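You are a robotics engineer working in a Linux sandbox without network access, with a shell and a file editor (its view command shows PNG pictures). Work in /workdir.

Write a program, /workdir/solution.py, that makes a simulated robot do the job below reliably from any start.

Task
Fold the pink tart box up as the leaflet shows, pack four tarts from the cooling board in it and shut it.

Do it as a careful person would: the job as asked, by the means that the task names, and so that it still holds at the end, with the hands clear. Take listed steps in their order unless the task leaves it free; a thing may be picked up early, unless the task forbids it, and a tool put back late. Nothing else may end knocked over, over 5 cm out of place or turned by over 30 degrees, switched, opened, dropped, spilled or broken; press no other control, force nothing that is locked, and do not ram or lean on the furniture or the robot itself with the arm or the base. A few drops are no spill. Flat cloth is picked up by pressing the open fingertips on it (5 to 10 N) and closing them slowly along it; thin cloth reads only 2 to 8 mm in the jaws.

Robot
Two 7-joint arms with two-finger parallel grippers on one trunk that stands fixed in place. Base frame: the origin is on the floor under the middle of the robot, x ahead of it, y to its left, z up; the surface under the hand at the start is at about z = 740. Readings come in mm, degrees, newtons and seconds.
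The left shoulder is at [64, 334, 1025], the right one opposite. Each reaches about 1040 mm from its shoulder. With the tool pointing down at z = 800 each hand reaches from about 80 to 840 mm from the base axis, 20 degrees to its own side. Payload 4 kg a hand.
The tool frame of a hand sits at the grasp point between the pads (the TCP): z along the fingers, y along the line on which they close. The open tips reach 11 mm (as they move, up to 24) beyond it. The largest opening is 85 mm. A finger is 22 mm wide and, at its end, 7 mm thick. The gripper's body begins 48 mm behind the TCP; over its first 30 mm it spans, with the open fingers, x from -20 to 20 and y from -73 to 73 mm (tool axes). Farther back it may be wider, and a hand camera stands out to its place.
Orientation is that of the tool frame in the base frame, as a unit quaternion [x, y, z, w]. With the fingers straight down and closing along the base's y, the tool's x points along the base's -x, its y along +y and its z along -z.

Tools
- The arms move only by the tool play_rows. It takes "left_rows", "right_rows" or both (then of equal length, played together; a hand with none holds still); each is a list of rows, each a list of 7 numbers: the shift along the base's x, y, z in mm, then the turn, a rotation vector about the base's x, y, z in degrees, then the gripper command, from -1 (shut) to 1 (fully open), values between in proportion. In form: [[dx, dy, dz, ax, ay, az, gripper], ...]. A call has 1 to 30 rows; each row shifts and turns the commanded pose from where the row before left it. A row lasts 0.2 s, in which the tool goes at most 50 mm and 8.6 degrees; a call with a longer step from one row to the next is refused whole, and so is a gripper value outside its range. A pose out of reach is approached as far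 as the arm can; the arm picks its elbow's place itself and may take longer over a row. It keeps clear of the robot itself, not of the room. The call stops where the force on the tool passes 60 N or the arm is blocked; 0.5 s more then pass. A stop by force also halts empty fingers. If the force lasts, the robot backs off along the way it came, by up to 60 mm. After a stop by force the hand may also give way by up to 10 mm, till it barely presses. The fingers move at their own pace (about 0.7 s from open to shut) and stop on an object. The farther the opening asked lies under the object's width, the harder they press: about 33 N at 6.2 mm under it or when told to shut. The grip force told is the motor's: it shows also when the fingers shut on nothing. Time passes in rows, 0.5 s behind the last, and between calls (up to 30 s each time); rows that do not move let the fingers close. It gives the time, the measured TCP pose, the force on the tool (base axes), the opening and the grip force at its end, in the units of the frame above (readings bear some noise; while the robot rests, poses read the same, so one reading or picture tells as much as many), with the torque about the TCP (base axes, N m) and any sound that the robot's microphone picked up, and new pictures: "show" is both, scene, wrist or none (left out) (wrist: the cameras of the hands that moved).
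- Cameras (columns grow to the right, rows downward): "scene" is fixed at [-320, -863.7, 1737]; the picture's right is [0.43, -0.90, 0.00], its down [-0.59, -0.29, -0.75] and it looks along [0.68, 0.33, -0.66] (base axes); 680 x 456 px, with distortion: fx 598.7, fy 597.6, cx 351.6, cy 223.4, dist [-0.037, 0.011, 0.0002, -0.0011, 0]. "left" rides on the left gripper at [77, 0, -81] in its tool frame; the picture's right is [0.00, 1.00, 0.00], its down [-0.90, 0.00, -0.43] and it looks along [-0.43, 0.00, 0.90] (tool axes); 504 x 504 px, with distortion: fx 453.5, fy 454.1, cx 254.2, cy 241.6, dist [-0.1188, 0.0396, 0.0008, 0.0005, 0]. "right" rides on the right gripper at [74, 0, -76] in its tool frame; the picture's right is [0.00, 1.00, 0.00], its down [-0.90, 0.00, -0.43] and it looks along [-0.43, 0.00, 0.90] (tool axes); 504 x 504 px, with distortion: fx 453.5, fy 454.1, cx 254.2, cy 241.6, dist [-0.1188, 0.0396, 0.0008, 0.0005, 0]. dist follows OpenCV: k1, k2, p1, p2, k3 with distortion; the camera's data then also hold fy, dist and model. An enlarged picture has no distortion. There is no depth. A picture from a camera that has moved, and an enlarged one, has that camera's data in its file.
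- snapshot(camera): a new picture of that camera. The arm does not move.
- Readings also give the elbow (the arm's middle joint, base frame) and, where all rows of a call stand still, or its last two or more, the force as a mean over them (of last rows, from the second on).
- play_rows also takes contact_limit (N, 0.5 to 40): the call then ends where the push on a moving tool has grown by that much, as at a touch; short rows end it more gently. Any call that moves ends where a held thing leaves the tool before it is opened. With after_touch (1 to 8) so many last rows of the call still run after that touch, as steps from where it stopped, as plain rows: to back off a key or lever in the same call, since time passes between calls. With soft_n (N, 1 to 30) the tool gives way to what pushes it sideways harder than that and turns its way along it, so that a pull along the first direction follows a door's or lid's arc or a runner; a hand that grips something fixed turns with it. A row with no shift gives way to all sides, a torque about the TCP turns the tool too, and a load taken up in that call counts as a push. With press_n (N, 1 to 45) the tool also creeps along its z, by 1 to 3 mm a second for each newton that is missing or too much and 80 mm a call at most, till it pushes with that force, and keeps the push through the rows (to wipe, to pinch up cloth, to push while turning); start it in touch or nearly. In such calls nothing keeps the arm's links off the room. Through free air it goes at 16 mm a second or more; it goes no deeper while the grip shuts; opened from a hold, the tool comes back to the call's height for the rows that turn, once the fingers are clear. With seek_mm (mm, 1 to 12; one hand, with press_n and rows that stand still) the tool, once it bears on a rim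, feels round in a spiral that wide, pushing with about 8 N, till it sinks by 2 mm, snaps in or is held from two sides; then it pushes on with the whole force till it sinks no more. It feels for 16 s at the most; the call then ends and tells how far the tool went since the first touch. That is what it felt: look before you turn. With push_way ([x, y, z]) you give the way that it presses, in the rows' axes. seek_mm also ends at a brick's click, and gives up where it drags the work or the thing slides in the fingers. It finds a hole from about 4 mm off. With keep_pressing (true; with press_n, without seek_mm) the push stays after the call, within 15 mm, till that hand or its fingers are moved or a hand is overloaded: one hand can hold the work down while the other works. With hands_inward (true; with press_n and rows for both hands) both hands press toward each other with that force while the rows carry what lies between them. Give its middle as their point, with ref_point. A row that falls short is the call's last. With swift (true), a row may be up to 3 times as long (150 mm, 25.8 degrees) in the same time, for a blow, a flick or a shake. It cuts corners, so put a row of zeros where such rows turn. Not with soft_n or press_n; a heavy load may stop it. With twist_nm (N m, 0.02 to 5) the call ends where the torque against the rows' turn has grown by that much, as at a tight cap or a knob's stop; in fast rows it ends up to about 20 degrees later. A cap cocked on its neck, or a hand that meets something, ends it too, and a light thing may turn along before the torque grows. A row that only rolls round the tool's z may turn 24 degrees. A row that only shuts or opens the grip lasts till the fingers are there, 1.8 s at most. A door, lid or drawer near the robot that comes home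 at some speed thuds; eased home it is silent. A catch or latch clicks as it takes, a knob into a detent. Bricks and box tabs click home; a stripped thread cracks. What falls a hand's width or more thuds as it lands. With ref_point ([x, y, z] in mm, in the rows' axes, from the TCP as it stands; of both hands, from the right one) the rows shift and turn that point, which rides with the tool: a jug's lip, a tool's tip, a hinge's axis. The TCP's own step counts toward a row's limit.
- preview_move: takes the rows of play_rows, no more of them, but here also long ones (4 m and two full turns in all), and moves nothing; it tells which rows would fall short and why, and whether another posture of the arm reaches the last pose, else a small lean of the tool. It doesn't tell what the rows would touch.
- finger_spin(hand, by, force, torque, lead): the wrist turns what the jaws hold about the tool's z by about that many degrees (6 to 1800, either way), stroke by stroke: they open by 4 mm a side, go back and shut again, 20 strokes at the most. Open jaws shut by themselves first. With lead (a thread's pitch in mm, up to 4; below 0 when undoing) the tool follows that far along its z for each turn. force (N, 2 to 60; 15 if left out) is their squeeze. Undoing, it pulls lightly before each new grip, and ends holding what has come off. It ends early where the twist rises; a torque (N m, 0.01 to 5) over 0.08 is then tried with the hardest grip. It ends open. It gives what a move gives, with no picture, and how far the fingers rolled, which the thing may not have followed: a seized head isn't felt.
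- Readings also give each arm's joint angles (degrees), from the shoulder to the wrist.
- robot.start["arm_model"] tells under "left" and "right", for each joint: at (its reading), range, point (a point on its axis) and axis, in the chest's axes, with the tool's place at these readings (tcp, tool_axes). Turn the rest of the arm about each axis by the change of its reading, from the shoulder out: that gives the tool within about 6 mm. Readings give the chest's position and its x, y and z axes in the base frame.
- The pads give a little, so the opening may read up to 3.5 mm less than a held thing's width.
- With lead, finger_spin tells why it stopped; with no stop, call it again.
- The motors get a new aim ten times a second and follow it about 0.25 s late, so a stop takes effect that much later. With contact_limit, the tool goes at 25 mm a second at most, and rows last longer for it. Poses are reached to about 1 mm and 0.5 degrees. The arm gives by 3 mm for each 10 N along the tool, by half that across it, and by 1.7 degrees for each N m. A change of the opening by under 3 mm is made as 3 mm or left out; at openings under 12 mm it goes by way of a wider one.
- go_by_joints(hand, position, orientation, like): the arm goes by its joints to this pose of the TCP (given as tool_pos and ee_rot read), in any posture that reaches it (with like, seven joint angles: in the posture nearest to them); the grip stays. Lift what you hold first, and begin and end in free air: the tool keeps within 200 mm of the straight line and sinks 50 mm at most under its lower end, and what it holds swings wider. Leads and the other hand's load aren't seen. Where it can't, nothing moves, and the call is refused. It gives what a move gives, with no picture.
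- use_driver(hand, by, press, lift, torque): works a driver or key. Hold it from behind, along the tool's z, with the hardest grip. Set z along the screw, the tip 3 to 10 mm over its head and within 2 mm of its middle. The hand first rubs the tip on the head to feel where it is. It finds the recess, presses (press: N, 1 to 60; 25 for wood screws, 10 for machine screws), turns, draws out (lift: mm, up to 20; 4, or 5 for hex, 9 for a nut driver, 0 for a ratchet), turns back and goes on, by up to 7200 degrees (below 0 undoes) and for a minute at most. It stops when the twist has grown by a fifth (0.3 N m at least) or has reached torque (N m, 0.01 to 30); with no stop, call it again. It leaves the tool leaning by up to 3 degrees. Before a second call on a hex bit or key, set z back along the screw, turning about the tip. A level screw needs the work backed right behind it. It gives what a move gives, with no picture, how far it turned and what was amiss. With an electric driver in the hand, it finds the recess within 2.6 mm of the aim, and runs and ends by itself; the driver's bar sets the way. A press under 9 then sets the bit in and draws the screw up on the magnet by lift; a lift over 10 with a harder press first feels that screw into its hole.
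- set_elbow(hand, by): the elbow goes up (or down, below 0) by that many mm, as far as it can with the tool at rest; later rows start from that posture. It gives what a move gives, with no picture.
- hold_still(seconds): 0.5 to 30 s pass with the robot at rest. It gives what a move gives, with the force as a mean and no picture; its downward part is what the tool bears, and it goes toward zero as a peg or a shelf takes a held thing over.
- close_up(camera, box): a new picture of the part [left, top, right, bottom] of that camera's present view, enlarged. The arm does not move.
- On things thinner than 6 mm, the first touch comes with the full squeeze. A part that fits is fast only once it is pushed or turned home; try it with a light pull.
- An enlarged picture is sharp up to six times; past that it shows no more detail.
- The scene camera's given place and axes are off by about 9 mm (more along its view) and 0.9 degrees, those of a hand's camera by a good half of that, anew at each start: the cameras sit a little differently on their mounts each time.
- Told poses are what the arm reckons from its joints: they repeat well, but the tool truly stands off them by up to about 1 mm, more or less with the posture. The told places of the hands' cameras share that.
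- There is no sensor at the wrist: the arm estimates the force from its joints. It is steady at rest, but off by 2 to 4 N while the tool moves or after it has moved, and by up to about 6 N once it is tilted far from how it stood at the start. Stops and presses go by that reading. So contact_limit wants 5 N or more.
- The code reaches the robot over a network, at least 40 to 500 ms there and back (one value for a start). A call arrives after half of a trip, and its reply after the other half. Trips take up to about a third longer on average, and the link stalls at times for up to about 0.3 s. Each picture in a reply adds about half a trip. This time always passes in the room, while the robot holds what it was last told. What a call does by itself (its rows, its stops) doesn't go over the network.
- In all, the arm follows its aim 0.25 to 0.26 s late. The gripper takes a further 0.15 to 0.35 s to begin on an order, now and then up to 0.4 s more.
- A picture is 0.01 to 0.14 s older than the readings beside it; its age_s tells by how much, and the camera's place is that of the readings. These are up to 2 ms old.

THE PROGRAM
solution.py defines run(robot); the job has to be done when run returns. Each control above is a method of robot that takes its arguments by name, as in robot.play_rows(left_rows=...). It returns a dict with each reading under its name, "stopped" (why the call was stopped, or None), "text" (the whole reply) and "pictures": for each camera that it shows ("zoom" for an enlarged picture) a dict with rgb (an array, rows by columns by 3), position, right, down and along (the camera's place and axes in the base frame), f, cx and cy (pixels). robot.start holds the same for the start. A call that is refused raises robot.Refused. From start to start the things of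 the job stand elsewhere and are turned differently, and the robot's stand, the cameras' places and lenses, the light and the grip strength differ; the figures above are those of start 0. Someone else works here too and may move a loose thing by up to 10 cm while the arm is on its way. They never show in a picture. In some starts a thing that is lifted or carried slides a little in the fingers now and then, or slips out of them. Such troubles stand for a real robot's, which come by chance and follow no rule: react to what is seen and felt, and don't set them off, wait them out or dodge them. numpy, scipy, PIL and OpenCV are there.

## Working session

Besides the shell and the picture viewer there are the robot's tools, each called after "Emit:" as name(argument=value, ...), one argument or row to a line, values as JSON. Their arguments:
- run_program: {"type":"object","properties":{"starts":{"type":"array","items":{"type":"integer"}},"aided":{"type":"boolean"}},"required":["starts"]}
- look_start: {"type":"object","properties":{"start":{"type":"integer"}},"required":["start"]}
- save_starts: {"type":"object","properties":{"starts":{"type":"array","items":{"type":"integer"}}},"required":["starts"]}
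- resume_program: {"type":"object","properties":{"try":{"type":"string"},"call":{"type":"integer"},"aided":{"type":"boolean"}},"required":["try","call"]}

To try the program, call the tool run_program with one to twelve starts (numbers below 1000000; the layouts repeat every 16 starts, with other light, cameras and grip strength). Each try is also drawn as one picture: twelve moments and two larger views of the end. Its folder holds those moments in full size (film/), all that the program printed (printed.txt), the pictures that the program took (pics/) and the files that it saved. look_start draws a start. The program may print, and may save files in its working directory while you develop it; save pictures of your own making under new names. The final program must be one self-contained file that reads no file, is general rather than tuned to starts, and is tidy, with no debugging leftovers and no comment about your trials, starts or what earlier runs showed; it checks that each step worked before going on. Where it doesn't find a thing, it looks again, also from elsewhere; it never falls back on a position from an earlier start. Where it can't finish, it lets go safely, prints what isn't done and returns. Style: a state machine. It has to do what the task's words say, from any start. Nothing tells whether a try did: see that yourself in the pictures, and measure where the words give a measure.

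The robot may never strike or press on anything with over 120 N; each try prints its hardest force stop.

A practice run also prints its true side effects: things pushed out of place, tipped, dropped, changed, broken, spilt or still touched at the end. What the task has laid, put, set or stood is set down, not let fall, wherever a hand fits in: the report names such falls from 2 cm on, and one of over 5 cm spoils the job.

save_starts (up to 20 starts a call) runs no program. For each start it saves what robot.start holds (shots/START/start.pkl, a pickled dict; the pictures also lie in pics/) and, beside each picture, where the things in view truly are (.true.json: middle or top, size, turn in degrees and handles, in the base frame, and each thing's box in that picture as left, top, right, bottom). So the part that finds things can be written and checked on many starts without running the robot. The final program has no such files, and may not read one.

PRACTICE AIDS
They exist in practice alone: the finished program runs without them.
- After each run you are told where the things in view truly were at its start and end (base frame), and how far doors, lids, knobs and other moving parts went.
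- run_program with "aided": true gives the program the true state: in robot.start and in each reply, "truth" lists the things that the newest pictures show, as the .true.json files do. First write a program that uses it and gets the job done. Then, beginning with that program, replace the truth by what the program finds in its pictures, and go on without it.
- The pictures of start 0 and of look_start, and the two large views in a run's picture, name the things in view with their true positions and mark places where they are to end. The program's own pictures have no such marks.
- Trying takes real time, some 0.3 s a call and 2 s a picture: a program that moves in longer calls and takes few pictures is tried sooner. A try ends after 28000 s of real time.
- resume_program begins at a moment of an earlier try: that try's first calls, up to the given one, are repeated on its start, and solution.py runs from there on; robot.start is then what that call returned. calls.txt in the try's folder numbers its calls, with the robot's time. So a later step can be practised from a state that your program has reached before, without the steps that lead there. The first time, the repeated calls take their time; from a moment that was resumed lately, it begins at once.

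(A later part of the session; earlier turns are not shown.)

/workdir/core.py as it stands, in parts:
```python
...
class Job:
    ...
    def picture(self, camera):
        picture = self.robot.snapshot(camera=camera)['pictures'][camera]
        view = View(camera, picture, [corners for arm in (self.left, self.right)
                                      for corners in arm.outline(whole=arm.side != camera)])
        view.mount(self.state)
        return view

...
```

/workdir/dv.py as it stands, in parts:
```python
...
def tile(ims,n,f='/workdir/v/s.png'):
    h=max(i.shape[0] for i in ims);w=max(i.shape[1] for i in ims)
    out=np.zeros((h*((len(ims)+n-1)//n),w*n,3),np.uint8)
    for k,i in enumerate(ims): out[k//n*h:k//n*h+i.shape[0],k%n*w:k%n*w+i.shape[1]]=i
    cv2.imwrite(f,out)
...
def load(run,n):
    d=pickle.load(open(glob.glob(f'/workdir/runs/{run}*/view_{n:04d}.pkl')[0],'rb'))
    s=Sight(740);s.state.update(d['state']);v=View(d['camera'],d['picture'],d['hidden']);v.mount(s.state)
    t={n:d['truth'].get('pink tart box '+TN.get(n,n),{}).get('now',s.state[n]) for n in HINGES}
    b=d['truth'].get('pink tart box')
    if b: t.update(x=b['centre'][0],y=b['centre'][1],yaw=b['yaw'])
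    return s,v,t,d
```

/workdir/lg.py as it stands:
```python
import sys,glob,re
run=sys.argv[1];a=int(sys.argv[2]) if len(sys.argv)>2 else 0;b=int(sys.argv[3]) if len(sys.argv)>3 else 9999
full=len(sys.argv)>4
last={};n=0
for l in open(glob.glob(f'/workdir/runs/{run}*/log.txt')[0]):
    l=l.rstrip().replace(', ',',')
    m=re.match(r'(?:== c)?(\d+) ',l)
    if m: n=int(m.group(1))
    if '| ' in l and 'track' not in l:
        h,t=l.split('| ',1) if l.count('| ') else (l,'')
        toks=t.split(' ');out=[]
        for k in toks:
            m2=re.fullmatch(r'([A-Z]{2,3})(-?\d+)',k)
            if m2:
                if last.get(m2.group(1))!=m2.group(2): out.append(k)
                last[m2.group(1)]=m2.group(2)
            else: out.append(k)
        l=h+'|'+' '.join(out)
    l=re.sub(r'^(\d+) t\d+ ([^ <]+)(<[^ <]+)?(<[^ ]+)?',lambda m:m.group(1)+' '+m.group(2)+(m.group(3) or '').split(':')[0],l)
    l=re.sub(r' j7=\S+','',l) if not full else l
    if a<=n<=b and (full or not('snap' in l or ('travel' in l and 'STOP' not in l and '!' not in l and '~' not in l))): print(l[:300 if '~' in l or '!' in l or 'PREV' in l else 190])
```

```bash
cd /workdir && python dry.py; grep -h "^== " runs/061*start_15*/log.txt 2>/dev/null | cut -c1-110 | head -50; ls runs/061*
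```

```text
diag
   fold_back_ears/swing_ear:right back ear r span 280..585 hands 15 column 639 j6 57 card 119
   fold_front_ears/swing_ear:right front ear r span 395..616 hands 19 column 605 j6 71 card 122
   roll_front/tuck_inner_wall l span 414..701 hands 21 column 353 j6 66 card 33
   fold_back_wall/raise_wall:back wall l span 448..605 hands 93 column 136 j6 51 card 54
   fold_right_wing/lift_from_below:right wing l span 440..645 hands 20 column 164 j6 38 card 61
   raise_lid/raise_wall:back wall l span 448..605 hands 93 column 136 j6 51 card 54
square
   fold_left_side/lift_by_edge:left side r span 606..715 hands 48 column 653 j6 89 card 162
   roll_front/raise_wall:front wall l span 261..363 hands 96 column 486 j6 51 card 69
   roll_front/working_on l span 261..408 hands 34 column 428 j6 51 card 57
   roll_front/tuck_inner_wall l span 262..403 hands 21 column 505 j6 57 card 33
   fold_right_wing/lift_from_below:right wing l span 502..532 hands 19 column 191 j6 53 card 67
   shut_lid l span 259..399 hands 33 column 458 j6 62 card 999
runs/061_start10:
calls.txt
film
film.png
log.txt
pics
printed.txt
scan_0025.pkl
scan_0033.pkl
scan_0041.pkl
scan_0055.pkl
scan_0063.pkl
scan_0078.pkl
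scan_0083.pkl
scan_0090.pkl
scan_0108.pkl
scan_0117.pkl
scan_0126.pkl
scan_0130.pkl
scan_0138.pkl
scan_0147.pkl
scan_0156.pkl
scan_0160.pkl
scan_0168.pkl
scan_0178.pkl
scan_0207.pkl
scan_0211.pkl
scan_0218.pkl
scan_0231.pkl
scan_0238.pkl
scan_0246.pkl
scan_0252.pkl
scan_0260.pkl
scan_0266.pkl
scan_0272.pkl
scan_0280.pkl
scan_0286.pkl
scan_0294.pkl
scan_0302.pkl
scan_0310.pkl
scan_0313.pkl
scan_0320.pkl
scan_0325.pkl
scan_0332.pkl
solution.py
state_0000.pkl
state_0002.pkl
state_0023.pkl
state_0041.pkl
state_0053.pkl
state_0078.pkl
state_0108.pkl
state_0126.pkl
state_0156.pkl
state_0207.pkl
state_0229.pkl
state_0234.pkl
state_0310.pkl
state_0323.pkl
view_0002.pkl
view_0004.pkl
view_0015.pkl
view_0017.pkl
view_0020.pkl
view_0023.pkl
view_0025.pkl
view_0033.pkl
view_0041.pkl
view_0043.pkl
view_0045.pkl
view_0047.pkl
view_0050.pkl
view_0052.pkl
view_0055.pkl
view_0063.pkl
view_0078.pkl
view_0083.pkl
view_0090.pkl
view_0108.pkl
view_0117.pkl
view_0126.pkl
view_0130.pkl
view_0138.pkl
view_0147.pkl
view_0156.pkl
view_0160.pkl
view_0168.pkl
view_0178.pkl
view_0207.pkl
view_0211.pkl
view_0218.pkl
view_0231.pkl
view_0238.pkl
view_0246.pkl
view_0252.pkl
view_0260.pkl
view_0266.pkl
view_0272.pkl
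view_0280.pkl
view_0286.pkl
view_0294.pkl
view_0302.pkl
view_0310.pkl
view_0313.pkl
view_0320.pkl
view_0325.pkl
view_0332.pkl

runs/061_start15:
calls.txt
film
film.png
log.txt
pics
printed.txt
scan_0025.pkl
scan_0033.pkl
scan_0048.pkl
scan_0055.pkl
scan_0070.pkl
scan_0074.pkl
scan_0081.pkl
scan_0090.pkl
scan_0108.pkl
scan_0117.pkl
scan_0126.pkl
scan_0131.pkl
scan_0138.pkl
scan_0147.pkl
scan_0156.pkl
scan_0160.pkl
scan_0167.pkl
scan_0179.pkl
scan_0202.pkl
scan_0206.pkl
scan_0213.pkl
scan_0223.pkl
scan_0236.pkl
scan_0253.pkl
scan_0271.pkl
scan_0289.pkl
scan_0294.pkl
scan_0301.pkl
scan_0315.pkl
scan_0319.pkl
scan_0326.pkl
scan_0336.pkl
scan_0340.pkl
scan_0368.pkl
scan_0396.pkl
scan_0423.pkl
scan_0450.pkl
scan_0481.pkl
scan_0489.pkl
solution.py
state_0000.pkl
state_0003.pkl
state_0022.pkl
state_0033.pkl
state_0046.pkl
state_0070.pkl
state_0108.pkl
state_0126.pkl
state_0156.pkl
state_0202.pkl
state_0223.pkl
state_0234.pkl
state_0289.pkl
state_0315.pkl
state_0336.pkl
state_0340.pkl
state_0344.pkl
state_0357.pkl
state_0365.pkl
state_0368.pkl
state_0370.pkl
state_0383.pkl
state_0391.pkl
state_0396.pkl
state_0398.pkl
state_0412.pkl
state_0420.pkl
state_0423.pkl
state_0425.pkl
state_0439.pkl
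state_0447.pkl
state_0450.pkl
state_0476.pkl
view_0003.pkl
view_0005.pkl
view_0016.pkl
view_0018.pkl
view_0020.pkl
view_0022.pkl
view_0025.pkl
view_0033.pkl
view_0035.pkl
view_0037.pkl
view_0040.pkl
view_0043.pkl
view_0045.pkl
view_0048.pkl
view_0055.pkl
view_0070.pkl
view_0074.pkl
view_0081.pkl
view_0090.pkl
view_0108.pkl
view_0117.pkl
view_0126.pkl
view_0131.pkl
view_0138.pkl
view_0147.pkl
view_0156.pkl
view_0160.pkl
view_0167.pkl
view_0179.pkl
view_0202.pkl
view_0206.pkl
view_0213.pkl
view_0223.pkl
view_0236.pkl
view_0253.pkl
view_0271.pkl
view_0289.pkl
view_0294.pkl
view_0301.pkl
view_0315.pkl
view_0319.pkl
view_0326.pkl
view_0336.pkl
view_0340.pkl
view_0342.pkl
view_0344.pkl
view_0348.pkl
view_0351.pkl
view_0353.pkl
view_0357.pkl
view_0359.pkl
view_0361.pkl
view_0368.pkl
view_0370.pkl
view_0374.pkl
view_0377.pkl
view_0379.pkl
view_0383.pkl
view_0385.pkl
view_0387.pkl
view_0396.pkl
view_0398.pkl
view_0403.pkl
view_0406.pkl
view_0408.pkl
view_0412.pkl
view_0414.pkl
view_0416.pkl
view_0423.pkl
view_0425.pkl
view_0429.pkl
view_0433.pkl
view_0435.pkl
view_0439.pkl
view_0441.pkl
view_0443.pkl
view_0450.pkl
view_0481.pkl
view_0489.pkl

runs/061_start5:
calls.txt
film
film.png
log.txt
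pics
printed.txt
scan_0027.pkl
scan_0035.pkl
scan_0041.pkl
scan_0057.pkl
scan_0064.pkl
scan_0079.pkl
scan_0083.pkl
scan_0091.pkl
scan_0109.pkl
scan_0119.pkl
scan_0128.pkl
scan_0133.pkl
scan_0140.pkl
scan_0149.pkl
scan_0158.pkl
scan_0163.pkl
scan_0170.pkl
scan_0181.pkl
scan_0203.pkl
scan_0207.pkl
scan_0214.pkl
scan_0226.pkl
scan_0236.pkl
scan_0245.pkl
scan_0263.pkl
scan_0282.pkl
scan_0286.pkl
scan_0294.pkl
scan_0308.pkl
scan_0312.pkl
scan_0320.pkl
scan_0330.pkl
scan_0334.pkl
scan_0361.pkl
scan_0386.pkl
scan_0410.pkl
scan_0434.pkl
scan_0464.pkl
scan_0472.pkl
solution.py
state_0000.pkl
state_0003.pkl
state_0025.pkl
state_0041.pkl
state_0054.pkl
state_0079.pkl
state_0109.pkl
state_0128.pkl
state_0158.pkl
state_0203.pkl
state_0226.pkl
state_0282.pkl
state_0308.pkl
state_0330.pkl
state_0334.pkl
state_0338.pkl
state_0350.pkl
state_0358.pkl
state_0361.pkl
state_0363.pkl
state_0375.pkl
state_0383.pkl
state_0386.pkl
state_0388.pkl
state_0400.pkl
state_0408.pkl
state_0410.pkl
state_0412.pkl
state_0424.pkl
state_0432.pkl
state_0434.pkl
state_0459.pkl
view_0003.pkl
view_0006.pkl
view_0018.pkl
view_0021.pkl
view_0023.pkl
view_0025.pkl
view_0027.pkl
view_0035.pkl
view_0041.pkl
view_0043.pkl
view_0045.pkl
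view_0048.pkl
view_0051.pkl
view_0053.pkl
view_0057.pkl
view_0064.pkl
view_0079.pkl
view_0083.pkl
view_0091.pkl
view_0109.pkl
view_0119.pkl
view_0128.pkl
view_0133.pkl
view_0140.pkl
view_0149.pkl
view_0158.pkl
view_0163.pkl
view_0170.pkl
view_0181.pkl
view_0203.pkl
view_0207.pkl
view_0214.pkl
view_0226.pkl
view_0236.pkl
view_0245.pkl
view_0263.pkl
view_0282.pkl
view_0286.pkl
view_0294.pkl
view_0308.pkl
view_0312.pkl
view_0320.pkl
view_0330.pkl
view_0334.pkl
view_0336.pkl
view_0338.pkl
view_0341.pkl
view_0344.pkl
view_0346.pkl
view_0350.pkl
view_0352.pkl
view_0354.pkl
view_0361.pkl
view_0363.pkl
view_0366.pkl
view_0369.pkl
view_0371.pkl
view_0375.pkl
view_0377.pkl
view_0379.pkl
view_0386.pkl
view_0388.pkl
view_0391.pkl
view_0394.pkl
view_0396.pkl
view_0400.pkl
view_0402.pkl
view_0404.pkl
view_0410.pkl
view_0412.pkl
view_0415.pkl
view_0418.pkl
view_0420.pkl
view_0424.pkl
view_0426.pkl
view_0428.pkl
view_0434.pkl
view_0464.pkl
view_0472.pkl

runs/061_start6:
calls.txt
film
film.png
log.txt
pics
printed.txt
scan_0026.pkl
scan_0034.pkl
scan_0049.pkl
scan_0056.pkl
scan_0070.pkl
scan_0074.pkl
scan_0081.pkl
scan_0099.pkl
scan_0109.pkl
scan_0118.pkl
scan_0123.pkl
scan_0130.pkl
scan_0139.pkl
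scan_0148.pkl
scan_0153.pkl
scan_0160.pkl
scan_0170.pkl
scan_0192.pkl
scan_0196.pkl
scan_0203.pkl
scan_0213.pkl
scan_0224.pkl
scan_0233.pkl
scan_0251.pkl
scan_0270.pkl
scan_0274.pkl
scan_0281.pkl
scan_0297.pkl
scan_0301.pkl
scan_0308.pkl
scan_0318.pkl
scan_0322.pkl
scan_0349.pkl
scan_0375.pkl
scan_0398.pkl
scan_0422.pkl
scan_0446.pkl
scan_0477.pkl
scan_0486.pkl
solution.py
state_0000.pkl
state_0002.pkl
state_0024.pkl
state_0034.pkl
state_0047.pkl
state_0070.pkl
state_0099.pkl
state_0118.pkl
state_0148.pkl
state_0192.pkl
state_0213.pkl
state_0270.pkl
state_0297.pkl
state_0318.pkl
state_0322.pkl
state_0326.pkl
state_0338.pkl
state_0346.pkl
state_0349.pkl
state_0352.pkl
state_0364.pkl
state_0372.pkl
state_0375.pkl
state_0377.pkl
state_0389.pkl
state_0396.pkl
state_0398.pkl
state_0400.pkl
state_0412.pkl
state_0420.pkl
state_0422.pkl
state_0424.pkl
state_0436.pkl
state_0444.pkl
state_0446.pkl
state_0471.pkl
view_0002.pkl
view_0005.pkl
view_0016.pkl
view_0019.pkl
view_0021.pkl
view_0024.pkl
view_0026.pkl
view_0034.pkl
view_0036.pkl
view_0038.pkl
view_0041.pkl
view_0044.pkl
view_0046.pkl
view_0049.pkl
view_0056.pkl
view_0070.pkl
view_0074.pkl
view_0081.pkl
view_0099.pkl
view_0109.pkl
view_0118.pkl
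view_0123.pkl
view_0130.pkl
view_0139.pkl
view_0148.pkl
view_0153.pkl
view_0160.pkl
view_0170.pkl
view_0192.pkl
view_0196.pkl
view_0203.pkl
view_0213.pkl
view_0224.pkl
view_0233.pkl
view_0251.pkl
view_0270.pkl
view_0274.pkl
view_0281.pkl
view_0297.pkl
view_0301.pkl
view_0308.pkl
view_0318.pkl
view_0322.pkl
view_0324.pkl
view_0326.pkl
view_0329.pkl
view_0332.pkl
view_0334.pkl
view_0338.pkl
view_0340.pkl
view_0342.pkl
view_0349.pkl
view_0352.pkl
view_0355.pkl
view_0358.pkl
view_0360.pkl
view_0364.pkl
view_0366.pkl
view_0368.pkl
view_0375.pkl
view_0377.pkl
view_0380.pkl
view_0383.pkl
view_0385.pkl
view_0389.pkl
view_0398.pkl
view_0400.pkl
view_0403.pkl
view_0406.pkl
view_0408.pkl
view_0412.pkl
view_0414.pkl
view_0416.pkl
view_0422.pkl
view_0424.pkl
view_0427.pkl
view_0430.pkl
view_0432.pkl
view_0436.pkl
view_0438.pkl
view_0440.pkl
view_0446.pkl
view_0477.pkl
view_0486.pkl

runs/061_start7:
calls.txt
film
film.png
log.txt
pics
printed.txt
scan_0026.pkl
scan_0034.pkl
scan_0042.pkl
scan_0050.pkl
scan_0065.pkl
scan_0072.pkl
scan_0086.pkl
scan_0091.pkl
scan_0098.pkl
scan_0116.pkl
scan_0125.pkl
scan_0134.pkl
scan_0139.pkl
scan_0146.pkl
scan_0155.pkl
scan_0164.pkl
scan_0168.pkl
scan_0175.pkl
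scan_0185.pkl
scan_0214.pkl
scan_0219.pkl
scan_0226.pkl
scan_0247.pkl
scan_0251.pkl
scan_0258.pkl
scan_0269.pkl
scan_0281.pkl
scan_0299.pkl
scan_0317.pkl
scan_0321.pkl
scan_0328.pkl
scan_0345.pkl
scan_0349.pkl
scan_0356.pkl
scan_0367.pkl
scan_0371.pkl
scan_0399.pkl
scan_0424.pkl
scan_0447.pkl
scan_0471.pkl
scan_0495.pkl
scan_0525.pkl
scan_0533.pkl
solution.py
state_0000.pkl
state_0002.pkl
state_0023.pkl
state_0050.pkl
state_0063.pkl
state_0086.pkl
state_0116.pkl
state_0134.pkl
state_0164.pkl
state_0217.pkl
state_0247.pkl
state_0269.pkl
state_0317.pkl
state_0345.pkl
state_0367.pkl
state_0371.pkl
state_0375.pkl
state_0388.pkl
state_0396.pkl
state_0399.pkl
state_0401.pkl
state_0414.pkl
state_0422.pkl
state_0424.pkl
state_0426.pkl
state_0438.pkl
state_0445.pkl
state_0447.pkl
state_0449.pkl
state_0461.pkl
state_0469.pkl
state_0471.pkl
state_0473.pkl
state_0485.pkl
state_0493.pkl
state_0495.pkl
state_0520.pkl
view_0002.pkl
view_0005.pkl
view_0016.pkl
view_0018.pkl
view_0020.pkl
view_0023.pkl
view_0026.pkl
view_0034.pkl
view_0042.pkl
view_0050.pkl
view_0052.pkl
view_0054.pkl
view_0057.pkl
view_0060.pkl
view_0062.pkl
view_0065.pkl
view_0072.pkl
view_0086.pkl
view_0091.pkl
view_0098.pkl
view_0116.pkl
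view_0125.pkl
view_0134.pkl
view_0139.pkl
view_0146.pkl
view_0155.pkl
view_0164.pkl
view_0168.pkl
view_0175.pkl
view_0185.pkl
view_0214.pkl
view_0219.pkl
view_0226.pkl
view_0247.pkl
view_0251.pkl
view_0258.pkl
view_0269.pkl
view_0281.pkl
view_0299.pkl
view_0317.pkl
view_0321.pkl
view_0328.pkl
view_0345.pkl
view_0349.pkl
view_0356.pkl
view_0367.pkl
view_0371.pkl
view_0373.pkl
view_0375.pkl
view_0378.pkl
view_0381.pkl
view_0383.pkl
view_0388.pkl
view_0390.pkl
view_0392.pkl
view_0399.pkl
view_0401.pkl
view_0404.pkl
view_0407.pkl
view_0409.pkl
view_0414.pkl
view_0416.pkl
view_0418.pkl
view_0424.pkl
view_0426.pkl
view_0429.pkl
view_0432.pkl
view_0434.pkl
view_0438.pkl
view_0447.pkl
view_0449.pkl
view_0452.pkl
view_0455.pkl
view_0457.pkl
view_0461.pkl
view_0463.pkl
view_0465.pkl
view_0471.pkl
view_0473.pkl
view_0476.pkl
view_0479.pkl
view_0481.pkl
view_0485.pkl
view_0487.pkl
view_0489.pkl
view_0495.pkl
view_0525.pkl
view_0533.pkl

runs/061_start8:
calls.txt
film
film.png
log.txt
pics
printed.txt
scan_0027.pkl
scan_0035.pkl
scan_0043.pkl
scan_0059.pkl
scan_0067.pkl
scan_0082.pkl
scan_0087.pkl
scan_0095.pkl
scan_0113.pkl
scan_0122.pkl
scan_0131.pkl
scan_0136.pkl
scan_0144.pkl
scan_0153.pkl
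scan_0162.pkl
scan_0166.pkl
scan_0174.pkl
scan_0185.pkl
scan_0207.pkl
scan_0212.pkl
scan_0220.pkl
scan_0233.pkl
scan_0240.pkl
scan_0253.pkl
scan_0260.pkl
scan_0273.pkl
scan_0280.pkl
solution.py
state_0000.pkl
state_0002.pkl
state_0024.pkl
state_0043.pkl
state_0057.pkl
state_0082.pkl
state_0113.pkl
state_0131.pkl
state_0162.pkl
state_0207.pkl
state_0231.pkl
state_0251.pkl
state_0271.pkl
view_0002.pkl
view_0004.pkl
view_0015.pkl
view_0018.pkl
view_0021.pkl
view_0024.pkl
view_0027.pkl
view_0035.pkl
view_0043.pkl
view_0045.pkl
view_0047.pkl
view_0050.pkl
view_0053.pkl
view_0056.pkl
view_0059.pkl
view_0067.pkl
view_0082.pkl
view_0087.pkl
view_0095.pkl
view_0113.pkl
view_0122.pkl
view_0131.pkl
view_0136.pkl
view_0144.pkl
view_0153.pkl
view_0162.pkl
view_0166.pkl
view_0174.pkl
view_0185.pkl
view_0207.pkl
view_0212.pkl
view_0220.pkl
view_0233.pkl
view_0240.pkl
view_0253.pkl
view_0260.pkl
view_0273.pkl
view_0280.pkl
```

```bash
cd /workdir; python lg.py 061_start10 205 235 full | cut -c1-260
```

```text
205 rise:798<look L2 tip[31.6,-78.0,108.0] F[-1.0,0.1,-0.8] w0.0g34.4 j7=62/46/8/80/-3/24/-6,el579 |box[-1.4,-0.7] -0.0
206 travel:754<look L4 tip[123.3,-40.2,195.7] F[0.1,-1.4,0.0] w85.2g0.0 j7=83/30/25/109/-3/-0/-15,el647 |box[-1.4,-0.7] -0.0 IW107 RBE90
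207 look:1065<working_on snap left |box[-1.4,-0.7] -0.0
   track True 0.89 4.1s err[-0.3,-0.0,0.9] 0.3 WT30/70 IW64/107 | est FW90 WT30 IW64
== c207 t452 fold_back_wall err[-0.3,-0.0,0.9] 0.3 WT84/70 IW96/107 edge 55,40 |
208 travel:754<park L3 tip[183.4,-69.5,140.9] F[-1.5,-0.4,-0.8] w85.2g0.0 j7=76/30/19/119/-0/-7/-14,el649 |box[-0.3,-0.0] 0.3
209 rise:798<look R4 tip[13.8,38.7,92.9] F[0.0,2.3,1.3] w0.0g33.4 j7=-24/22/-8/123/-19/37/-15,el674 |box[0.4,0.7] 0.3 FW52 WT54 IW64 LFE87 RFE87
210 travel:754<look R5 tip[-65.6,-25.0,213.0] F[-0.6,0.5,0.4] w85.2g0.0 j7=-4/22/1/94/-0/63/-43,el674 |box[0.4,0.7] 0.3
211 look:1065<hold snap right |box[0.4,0.7] 0.3
   track True 0.75 0.2s err[-0.4,-0.1,0.9] 0.3 FW90/52 WT84/54 IW96/64 LFE90/87 RFE90/87 | est
213 travel:754<approach R4 tip[-9.4,-24.7,94.0] F[0.1,0.0,-0.1] w0.0g35.3 j7=-6/31/-2/105/-6/51/-40,el647 |box[-0.4,-0.1] 0.3
214 touches:714<press_down R2 tip[-8.6,-25.0,7.2] F[-0.3,1.8,-0.5] w0.0g35.6 j7=-6/40/-2/109/-7/37/-38,el606 |box[-0.4,-0.1] 0.3
215 press_down:1186<hold R6 tip[-8.8,-25.2,3.9] F[5.4,7.8,34.2] w0.0g34.1 j7=-5/40/-2/109/-7/36/-38,el605 |box[-0.4,-0.1] 0.3
216 press_down:1188<hold R3 tip[-8.9,-25.2,3.8] F[1.8,4.7,32.3] w0.0g33.7 j7=-5/40/-2/110/-7/35/-38,el606 |box[-0.4,-0.1] 0.3
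217 travel:754<look L6 tip[124.3,109.5,194.0] F[-0.5,-0.6,0.6] w85.2g0.0 j7=100/37/27/96/36/14/-68,el617 |box[-1.0,-0.9] 0.3 IW63 ~ARMS 47
218 look:1065<fold_back_wall snap left |box[-1.0,-0.9] 0.3
   track True 0.95 0.3s err[-1.0,-1.0,0.9] 0.2 FW90/52 WT84/54 IW96/63 LFE90/87 RFE90/87 | est
220 travel:754<approach L4 tip[118.2,115.5,73.0] F[-1.5,-0.5,0.0] w0.0g35.0 j7=69/61/-36/99/118/70/-138,el490 |box[-1.0,-1.0] 0.2 ~ARMS 45
221 raise_wall:1327<fold_back_wall L3 tip[107.4,106.9,-24.3] F[-0.9,-0.7,0.7] w0.0g35.4 j7=70/73/-32/94/127/70/-145,el411 |box[-1.0,-1.0] 0.2
222 touches:714<raise_wall L1 tip[68.9,108.1,-23.8] F[-1.6,-1.0,-0.8] w0.0g35.4 j7=68/74/-31/88/126/66/-140,el405 |box[-1.0,-1.0] 0.2 ~ARMS 48
223 raise_wall:1330<fold_back_wall L15 tip[70.3,108.3,18.8] F[-0.4,0.8,-1.3] w0.0g34.8 j7=66/68/-33/92/124/63/-138,el446 |box[-4.9,-6.9] 0.2 BW40 STOP stopped in row 15 (right hand): the for
FAILURE fold_back_wall the left arm stopped: stopped in row 15 (right hand): the force on the tool passed its limit at 60 N (the readings are from after the stop); the commanded pose is now 
224 withdraw:1779<recover L4 tip[119.2,112.1,51.5] F[-1.8,-0.4,-0.6] w0.0g35.4 j7=68/63/-35/100/121/68/-140,el480 |box[-4.9,-6.9] 0.2
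225 rise:798<withdraw L4 tip[119.4,111.6,186.5] F[-1.2,-0.4,-0.2] w0.0g35.8 j7=65/48/-41/99/106/64/-124,el572 |box[-4.9,-6.9] 0.2 BW15 ~ARMS 48
226 rise:798<withdraw R5 tip[-12.0,-28.3,175.3] F[1.0,0.4,-0.4] w0.0g35.7 j7=-4/23/0/100/-6/62/-41,el673 |box[-4.9,-6.9] 0.2
227 travel:754<park R6 tip[-38.9,149.6,245.2] F[-0.3,-1.9,-1.0] w0.0g35.3 j7=-18/5/8/109/-1/67/-22,el704 |box[-4.9,-6.9] 0.2 LID-14
228 lift_elbow:789<travel L0 tip[119.2,112.5,186.2] F[-1.2,-0.8,-0.1] w0.0g35.5 j7=85/40/-8/100/97/44/-130,el606 |box[-4.9,-6.9] 0.2 !left hand out of reach,approached as far as the arm can: row 1
229 travel:754<park L6 tip[174.1,-70.2,131.1] F[-0.7,-0.7,-0.5] w0.0g35.2 j7=57/30/-8/118/119/14/-130,el651 |box[-4.9,-6.9] 0.2
== c229 t502 fold_back_wall err[-4.9,-6.9,0.9] 0.2 FW90/52 WT84/54 IW96/63 BW0/15 LID0/-14 LFE90/87 RFE90/87 edge 54,39 |
230 travel:754<look R6 tip[-65.2,-23.4,213.2] F[0.8,0.3,-0.8] w85.2g0.0 j7=-4/22/2/94/-1/63/-42,el674 |box[-4.9,-6.9] 0.2
231 look:1065<hold snap right |box[-4.9,-6.9] 0.2
   track True 0.73 3.9s err[-0.7,0.1,0.9] 0.4 FW89/52 WT84/54 IW96/63 BW10/15 LID0/-14 LFE90/87 RFE90/87 | est BW10
FAILURE fold_back_wall the box has left its place at the edge
232 rise:798<withdraw L2 tip[178.1,-62.7,182.2] F[-1.8,-0.8,-0.5] w0.0g35.6 j7=64/23/2/116/74/9/-85,el672 |box[-0.7,0.1] 0.4
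233 travel:754<park R5 tip[-40.6,148.9,258.7] F[0.2,0.9,1.8] w85.2g0.1 j7=-18/6/7/108/-1/67/-23,el703 |box[-0.7,0.1] 0.4
234 travel:754<park L3 tip[173.7,-69.9,131.4] F[-0.1,-2.1,-0.6] w0.0g35.5 j7=55/30/-9/118/119/14/-128,el650 |box[-0.7,0.1] 0.4
== c234 t516 place_box err[-0.7,0.1,0.9] 0.4 FW89/52 WT84/54 IW96/63 BW10/15 LID0/-14 LFE90/87 RFE90/87 edge 59,43 |
```

```bash
cd /workdir && python lg.py 061_start6 384 398 | cut -c1-170; echo; python lg.py 061_start7 433 447 | cut -c1-170
```

```text
384 pick_tart:1662 R3 tip[-346.2,-220.0,54.2] F[-0.0,-1.3,1.2] w70.1g0.1 |box[0.4,0.5] 0.1
386 touches:714<pick_tart R1 tip[-346.0,-219.9,23.7] F[-0.3,-1.7,1.1] w70.1g0.0 |box[0.4,0.5] 0.1
387 pick_tart:1668 R3 tip[-348.5,-222.2,20.5] F[-0.6,-1.8,2.9] w44.0g4.5 |box[0.4,0.5] 0.1
388 carry:1414<pick_tart R4 tip[-348.8,-222.9,43.7] F[2.5,-2.6,2.2] w44.0g4.9 |box[0.4,0.5] 0.1
== c389 t791 place_tart err[0.4,0.5,0.9] 0.1 FL64/59 edge 33,37 |
390 carry:1414<place_tart R15 tip[-240.1,-158.2,45.1] F[-0.7,-1.8,2.1] w45.6g0.0 |box[0.4,0.5] 0.1 STOP stopped in row 7 (right hand): the held thing left the tool; the c
391 carry:1414<place_tart R9 tip[-121.2,-86.8,43.9] F[-1.4,-1.7,0.4] w45.6g0.0 |box[0.4,0.5] 0.1
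FAILURE place_tart the tart is not in the fingers
392 rise:798<withdraw L2 tip[180.7,-72.2,191.4] F[-1.5,0.4,1.4] w85.1g0.0 |box[0.4,0.5] 0.1
393 withdraw:1779<recover R4 tip[-95.6,-62.1,92.0] F[-0.6,-1.5,-1.0] w45.6g0.2 |box[0.4,0.5] 0.1
394 rise:798<withdraw R3 tip[-95.1,-62.4,181.9] F[-1.6,-0.9,2.1] w45.6g0.1 |box[0.4,0.5] 0.1
== c396 t807 check_box err[0.4,0.5,0.9] 0.1 FL64/59 edge 33,37 |
   track True 0.93 0.3s err[0.4,0.7,0.9] 0.0 FL64/59 | est
== c398 t810 find_tart err[0.4,0.7,0.9] 0.0 FL64/59 edge 33,37 |

433 pick_tart:1662 R3 tip[-165.1,-457.6,51.2] F[-0.3,2.0,-1.4] w70.1g0.1 |box[-1.0,-0.1] -0.1
435 touches:714<pick_tart R1 tip[-165.1,-457.7,21.3] F[-1.0,1.7,-0.4] w70.1g0.1 |box[-1.0,-0.1] -0.1
436 pick_tart:1668 R3 tip[-165.8,-458.6,17.7] F[0.8,2.5,0.5] w52.0g2.0 |box[-1.0,-0.1] -0.1 STOP stopped in row 3 (right hand): the held thing left the tool; the commande
437 carry:1414<pick_tart R4 tip[-166.4,-460.3,41.8] F[-0.7,1.5,-1.7] w44.0g22.1 |box[-1.0,-0.1] -0.1
== c438 t826 place_tart err[-1.0,-0.1,0.4] -0.1 LID-7/-1 FL63/60 edge 48,40 |
439 carry:1414<place_tart R19 tip[-162.2,-445.5,42.1] F[-1.3,-0.5,0.2] w45.6g0.0 |box[-1.0,-0.1] -0.1 STOP stopped in row 1 (right hand): the held thing left the tool; th
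440 carry:1414<place_tart R19 tip[-62.1,-118.9,41.8] F[-2.4,-0.4,-1.8] w45.6g0.0 |box[-1.0,-0.1] -0.1
FAILURE place_tart the tart is not in the fingers
441 rise:798<withdraw L2 tip[182.6,-69.9,190.8] F[0.7,-2.6,-1.0] w85.1g0.0 |box[-1.0,-0.1] -0.1
442 withdraw:1779<recover R4 tip[-44.4,-96.9,94.7] F[-1.3,0.8,-0.8] w45.6g0.0 |box[-1.0,-0.1] -0.1
443 rise:798<withdraw R3 tip[-44.3,-97.3,180.4] F[-1.9,3.1,-0.7] w45.6g0.1 |box[-1.0,-0.1] -0.1
== c445 t841 check_box err[-1.0,-0.1,0.4] -0.1 LID-7/-1 FL63/60 edge 48,40 |
   track True 0.94 0.3s err[-1.1,0.0,0.4] -0.1 LID-6/-1 FL63/60 | est
== c447 t843 find_tart err[-1.1,0.0,0.4] -0.1 LID-6/-1 FL63/60 edge 48,40 |
```

```bash
cd /workdir && cat dv.py | head -40; for r in 5 6 7 15; do echo == $r; grep -h "pick_tart\|place_tart" runs/061_start$r/log.txt | grep -v "snap\|travel\|==" | grep -o "^[0-9]* \|w[0-9.]*g[0-9.]*\|STOP.*left the tool" | tr '\n' ' ' | sed 's/STOP stopped in row \([0-9]*\) ([a-z]* hand): the held thing left the tool/LEFT\1/g'; echo; done
```

```text
import glob,pickle,sys,json
src=''.join(open(f).read() for f in sorted(glob.glob('/workdir/src/[a-z]_*.py')))
open('/workdir/core.py','w').write(src)
from core import *
np.set_printoptions(precision=2,suppress=True,linewidth=180)
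def overlay(sight,view,scale=2):
    view.mount(sight.state)
    im=cv2.resize(np.asarray(view.picture['rgb'])[...,::-1],None,fx=scale,fy=scale,interpolation=cv2.INTER_CUBIC).copy()
    im[cv2.resize(view.clear,None,fx=scale,fy=scale)<0.5]//=2
    c,px,n=sight.card.contours(Card.placements(sight.state),view,np.arange(len(sight.card.owner)))
    for p in px: cv2.circle(im,tuple(np.round(((p+0.5)*scale-0.5)*8).astype(int)),10,(0,255,0),-1,cv2.LINE_AA,3)
    return im
def tile(ims,n,f='/workdir/v/s.png'):
    h=max(i.shape[0] for i in ims);w=max(i.shape[1] for i in ims)
    out=np.zeros((h*((len(ims)+n-1)//n),w*n,3),np.uint8)
    for k,i in enumerate(ims): out[k//n*h:k//n*h+i.shape[0],k%n*w:k%n*w+i.shape[1]]=i
    cv2.imwrite(f,out)
TN={'flap':'lid flap','left wing':'left lid wing','right wing':'right lid wing'}
def load(run,n):
    d=pickle.load(open(glob.glob(f'/workdir/runs/{run}*/view_{n:04d}.pkl')[0],'rb'))
    s=Sight(740);s.state.update(d['state']);v=View(d['camera'],d['picture'],d['hidden']);v.mount(s.state)
    t={n:d['truth'].get('pink tart box '+TN.get(n,n),{}).get('now',s.state[n]) for n in HINGES}
    b=d['truth'].get('pink tart box')
    if b: t.update(x=b['centre'][0],y=b['centre'][1],yaw=b['yaw'])
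    return s,v,t,d
== 5
345  w69.5g0.2 347  w69.5g0.1 348  w47.3g2.2 349  w47.3g2.1 351  w47.3g2.3 353  w47.3g1.7 355  w47.3g1.9 356  w47.3g2.6 357  w57.6g0.1 358  w57.6g0.0 370  w70.4g0.1 372  w70.4g0.1 373  w46.8g2.2 374  w46.8g2.4 376  w46.8g2.0 378  w46.8g2.3 380  w46.8g2.0 381  w46.8g1.8 382  w58.5g0.1 383  w58.5g0.0 395  w70.4g0.1 397  w70.4g0.1 398  w46.8g2.1 399  w46.8g2.0 401  w46.8g2.2 403  w46.8g1.4 405  w46.8g1.7 406  w46.8g2.0 407  w58.0g0.2 408  w58.0g0.0 419  w70.0g0.1 421  w70.0g0.0 422  w46.8g2.6 423  w46.4g1.9 425  w46.4g2.1 427  w46.4g1.9 429  w46.4g2.1 430  w46.4g1.8 431  w58.0g0.1 432  w58.0g0.0 
== 6
333  w70.4g0.0 335  w70.4g0.0 336  w46.4g2.3 337  w46.4g2.2 339  w46.4g2.1 341  w46.4g2.3 343  w46.4g2.1 344  w46.4g2.4 345  w57.9g0.0 346  w57.9g0.0 359  w70.1g0.0 361  w70.1g0.1 362  w44.8g4.4 363  w44.8g4.1 365  w44.8g3.9 367  w44.8g3.2 369  w44.8g3.7 370  w44.8g4.0 371  w57.9g0.2 372  w57.9g0.1 384  w70.1g0.1 386  w70.1g0.0 387  w44.0g4.5 388  w44.0g4.9 390  w45.6g0.0 LEFT7 391  w45.6g0.0 407  w69.6g0.0 409  w69.6g0.0 410  w44.5g4.8 411  w44.0g4.2 413  w44.0g4.0 415  w44.0g4.3 417  w44.0g4.3 418  w44.0g4.0 419  w58.4g0.0 420  w58.4g0.1 431  w70.4g0.0 433  w70.4g0.0 434  w46.4g2.5 435  w46.1g2.0 437  w46.1g2.1 439  w46.1g2.1 441  w46.1g2.0 442  w46.1g2.2 443  w57.6g0.0 444  w57.6g0.1 
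== 7
382  w70.4g0.1 384  w70.4g0.1 385  w70.4g0.1 386  w46.7g2.3 387  w46.4g1.7 389  w46.4g1.7 391  w46.4g1.4 393  w46.4g2.0 394  w46.4g2.0 395  w57.9g0.1 396  w57.9g0.0 408  w70.1g0.0 410  w70.1g0.1 411  w41.6g14.7 412  w46.7g2.3 LEFT1 413  w46.4g1.7 415  w46.4g1.2 417  w46.4g2.0 419  w46.4g1.8 420  w46.4g1.4 421  w57.9g0.0 422  w57.9g0.1 433  w70.1g0.1 435  w70.1g0.1 436  w52.0g2.0 LEFT3 437  w44.0g22.1 439  w45.6g0.0 LEFT1 440  w45.6g0.0 456  w70.4g0.0 458  w70.4g0.1 459  w46.4g2.0 460  w46.4g1.2 462  w46.4g2.0 464  w46.4g1.8 466  w46.4g2.2 467  w46.4g2.0 468  w57.9g0.0 469  w57.9g0.0 480  w70.1g0.0 482  w70.1g0.0 483  w47.2g2.7 484  w46.7g2.2 486  w46.7g2.0 488  w46.7g2.5 490  w46.7g1.6 491  w46.7g2.1 492  w57.9g0.0 493  w57.9g0.1 
== 15
352  w70.0g0.0 354  w70.0g0.0 355  w46.8g2.2 356  w46.8g2.0 358  w46.8g2.0 360  w46.8g1.5 362  w46.8g1.9 363  w46.8g2.4 364  w58.4g0.2 365  w58.4g0.1 378  w70.4g0.1 380  w70.4g0.0 381  w46.8g2.1 382  w46.8g1.7 384  w46.8g2.7 386  w46.8g1.9 388  w46.8g2.4 389  w46.8g2.3 390  w58.0g0.1 391  w58.0g0.1 407  w70.0g0.1 409  w70.0g0.0 410  w46.8g2.0 411  w46.4g2.3 413  w46.4g1.7 415  w46.4g2.1 417  w46.4g2.1 418  w46.8g2.4 419  w58.0g0.0 420  w58.0g0.1 434  w70.0g0.0 436  w70.0g0.1 437  w46.8g2.5 438  w46.4g1.6 440  w46.4g1.3 442  w46.4g2.2 444  w46.4g2.1 445  w46.8g2.6 446  w58.4g0.0 447  w58.0g0.1 
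```

```bash
cd /workdir && cat > t_v.py <<'EOF'
from dv import *
ims=[]
for a in sys.argv[2:]:
    r,n=a.split(':');s,v,t,d=load(r,int(n));im=np.asarray(v.picture['rgb'])[...,::-1].copy()
    cv2.putText(im,a,(5,20),0,0.6,(0,0,255),2);ims.append(im)
    print(a,[(np.round(x['centre']).tolist(),x.get('yaw')) for x in d['tarts']] if sys.argv[1]=='t' else '')
tile(ims,3)
EOF
python t_v.py t 061_start7:434 061_start7:438 061_start7:449 061_start6:385 061_start6:389 061_start6:400
```

```text
061_start7:434 [([457.0, -343.0, 752.0], -146.0), ([455.0, -433.0, 752.0], 72.0), ([897.0, -195.0, 759.0], 99.0), ([651.0, -232.0, 759.0], -150.0)]
061_start7:438 [([457.0, -343.0, 752.0], -146.0), ([455.0, -433.0, 752.0], 72.0), ([899.0, -194.0, 782.0], 99.0), ([651.0, -232.0, 759.0], -150.0)]
061_start7:449 [([457.0, -343.0, 752.0], -146.0), ([455.0, -433.0, 752.0], 72.0), ([899.0, -195.0, 759.0], 98.0), ([651.0, -232.0, 759.0], -150.0)]
061_start6:385 [([554.0, -228.0, 752.0], -35.0), ([555.0, -319.0, 752.0], -173.0), ([953.0, -357.0, 759.0], -44.0), ([846.0, -132.0, 759.0], -155.0)]
061_start6:389 [([554.0, -228.0, 752.0], -35.0), ([555.0, -319.0, 752.0], -173.0), ([954.0, -357.0, 782.0], -44.0), ([846.0, -132.0, 759.0], -155.0)]
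061_start6:400 [([554.0, -228.0, 752.0], -35.0), ([555.0, -319.0, 752.0], -173.0), ([875.0, -341.0, 749.0], -42.0), ([846.0, -132.0, 759.0], -155.0)]
```

View /workdir/v/s.png

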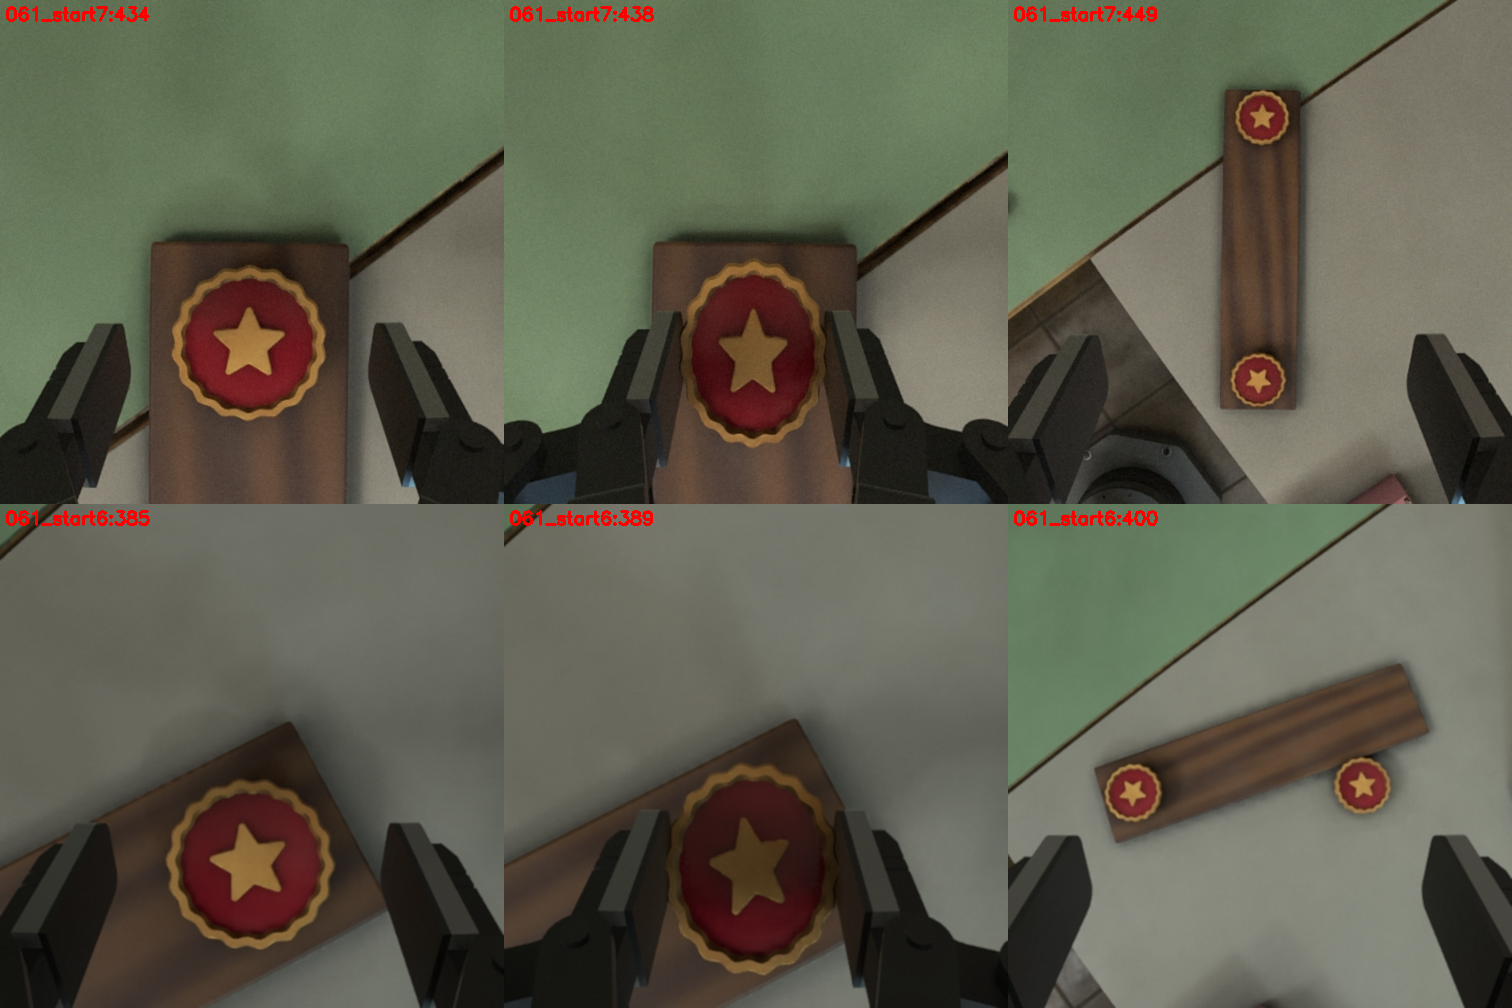

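```bash
cd /workdir && ls runs/061_start8/film | tr '\n' ' '; python lg.py 061_start8 207 232 full | grep -v snap | cut -c1-330 | tail -16
```

```text
00_0s.png 01_26s.png 02_51s.png 03_98s.png 04_127s.png 05_162s.png 06_203s.png 07_255s.png 08_322s.png 09_451s.png 10_570s.png 11_680s.png 219 travel:754<look L6 tip[124.2,109.9,193.4] F[-0.8,3.0,-0.1] w85.2g0.1 j7=96/38/18/91/47/24/-81,el613 |box[-0.1,-0.2] -0.5 ~ARMS 27
   track True 0.94 0.2s err[0.1,-0.1,1.0] -0.4 WT84/81 | est
221 reaches:764<approach PREVIEW left hand would fall short: row 3 (row 3: the arm would meet the robot's body; short by 9.0 mm and 0.0 degrees; another posture of the arm reaches the last pose)
222 travel:754<park L6 tip[181.8,-69.5,142.6] F[-0.6,2.8,-0.7] w85.2g0.1 j7=99/34/43/120/56/-8/-83,el630 |box[0.1,-0.1] -0.4
223 reaches:764<approach PREVIEW left hand would fall short: row 4 (row 4: the arm would meet the robot's body; short by 9.0 mm and 0.0 degrees; another posture of the arm reaches the last pose)
224 straighten:783<approach L0 tip[181.2,-68.6,142.5] F[-0.0,2.5,-3.1] w85.2g0.0 j7=69/29/1/119/-70/-16/50,el652 |box[0.1,-0.1] -0.4
225 travel:754<approach L6 tip[118.6,113.3,70.8] F[1.1,3.4,0.4] w0.0g34.2 j7=89/55/-4/98/-72/-48/33,el526 |box[0.1,-0.1] -0.4 ~ARMS 35
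226 raise_wall:1327<fold_back_wall L3 tip[108.3,107.5,-16.2] F[0.1,5.6,-1.7] w0.0g34.0 j7=88/66/-3/94/-64/-50/22,el454 |box[0.1,-0.1] -0.4 !left hand out of reach,approached as far as the arm can: row 3 (row 3: the arm would meet the robot's body; short by 8.0 mm and 0.0 degrees)
FAILURE fold_back_wall the left arm stopped: out of reach
227 withdraw:1779<recover L4 tip[159.5,113.4,16.0] F[-2.8,3.0,-0.5] w0.0g34.1 j7=92/61/-5/102/-67/-54/21,el489 |box[-0.7,-0.8] -0.4 ~ARMS 49
228 rise:798<withdraw L5 tip[159.6,112.8,186.7] F[0.3,2.0,-2.8] w0.0g33.6 j7=91/40/-6/102/-85/-49/47,el608 |box[-0.7,-0.8] -0.4 ~ARMS 33
229 rise:798<withdraw R5 tip[-7.4,-22.5,158.9] F[-1.5,0.8,-0.2] w0.0g24.7 j7=-5/24/-2/102/-5/61/-38,el671 |box[0.1,-0.1] -0.4 ~ARMS 33
230 travel:754<park R6 tip[-39.8,149.6,246.6] F[-1.8,-0.4,0.6] w0.0g24.7 j7=-20/5/6/108/-1/67/-17,el704 |box[0.1,-0.1] -0.4 ~ARMS 33
231 travel:754<park L6 tip[174.8,-70.4,131.7] F[-0.8,3.3,-2.1] w0.0g33.5 j7=66/29/-4/119/-74/-18/54,el652 |box[0.1,-0.1] -0.4
== c231 t536 fold_back_wall err[0.1,-0.1,1.0] -0.4 WT84/81 edge 35,42 |
232 travel:754<look R6 tip[-63.6,-24.6,213.4] F[-1.9,-0.9,0.3] w85.2g0.1 j7=-4/21/-0/96/0/63/-40,el677 |box[0.1,-0.1] -0.4
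```

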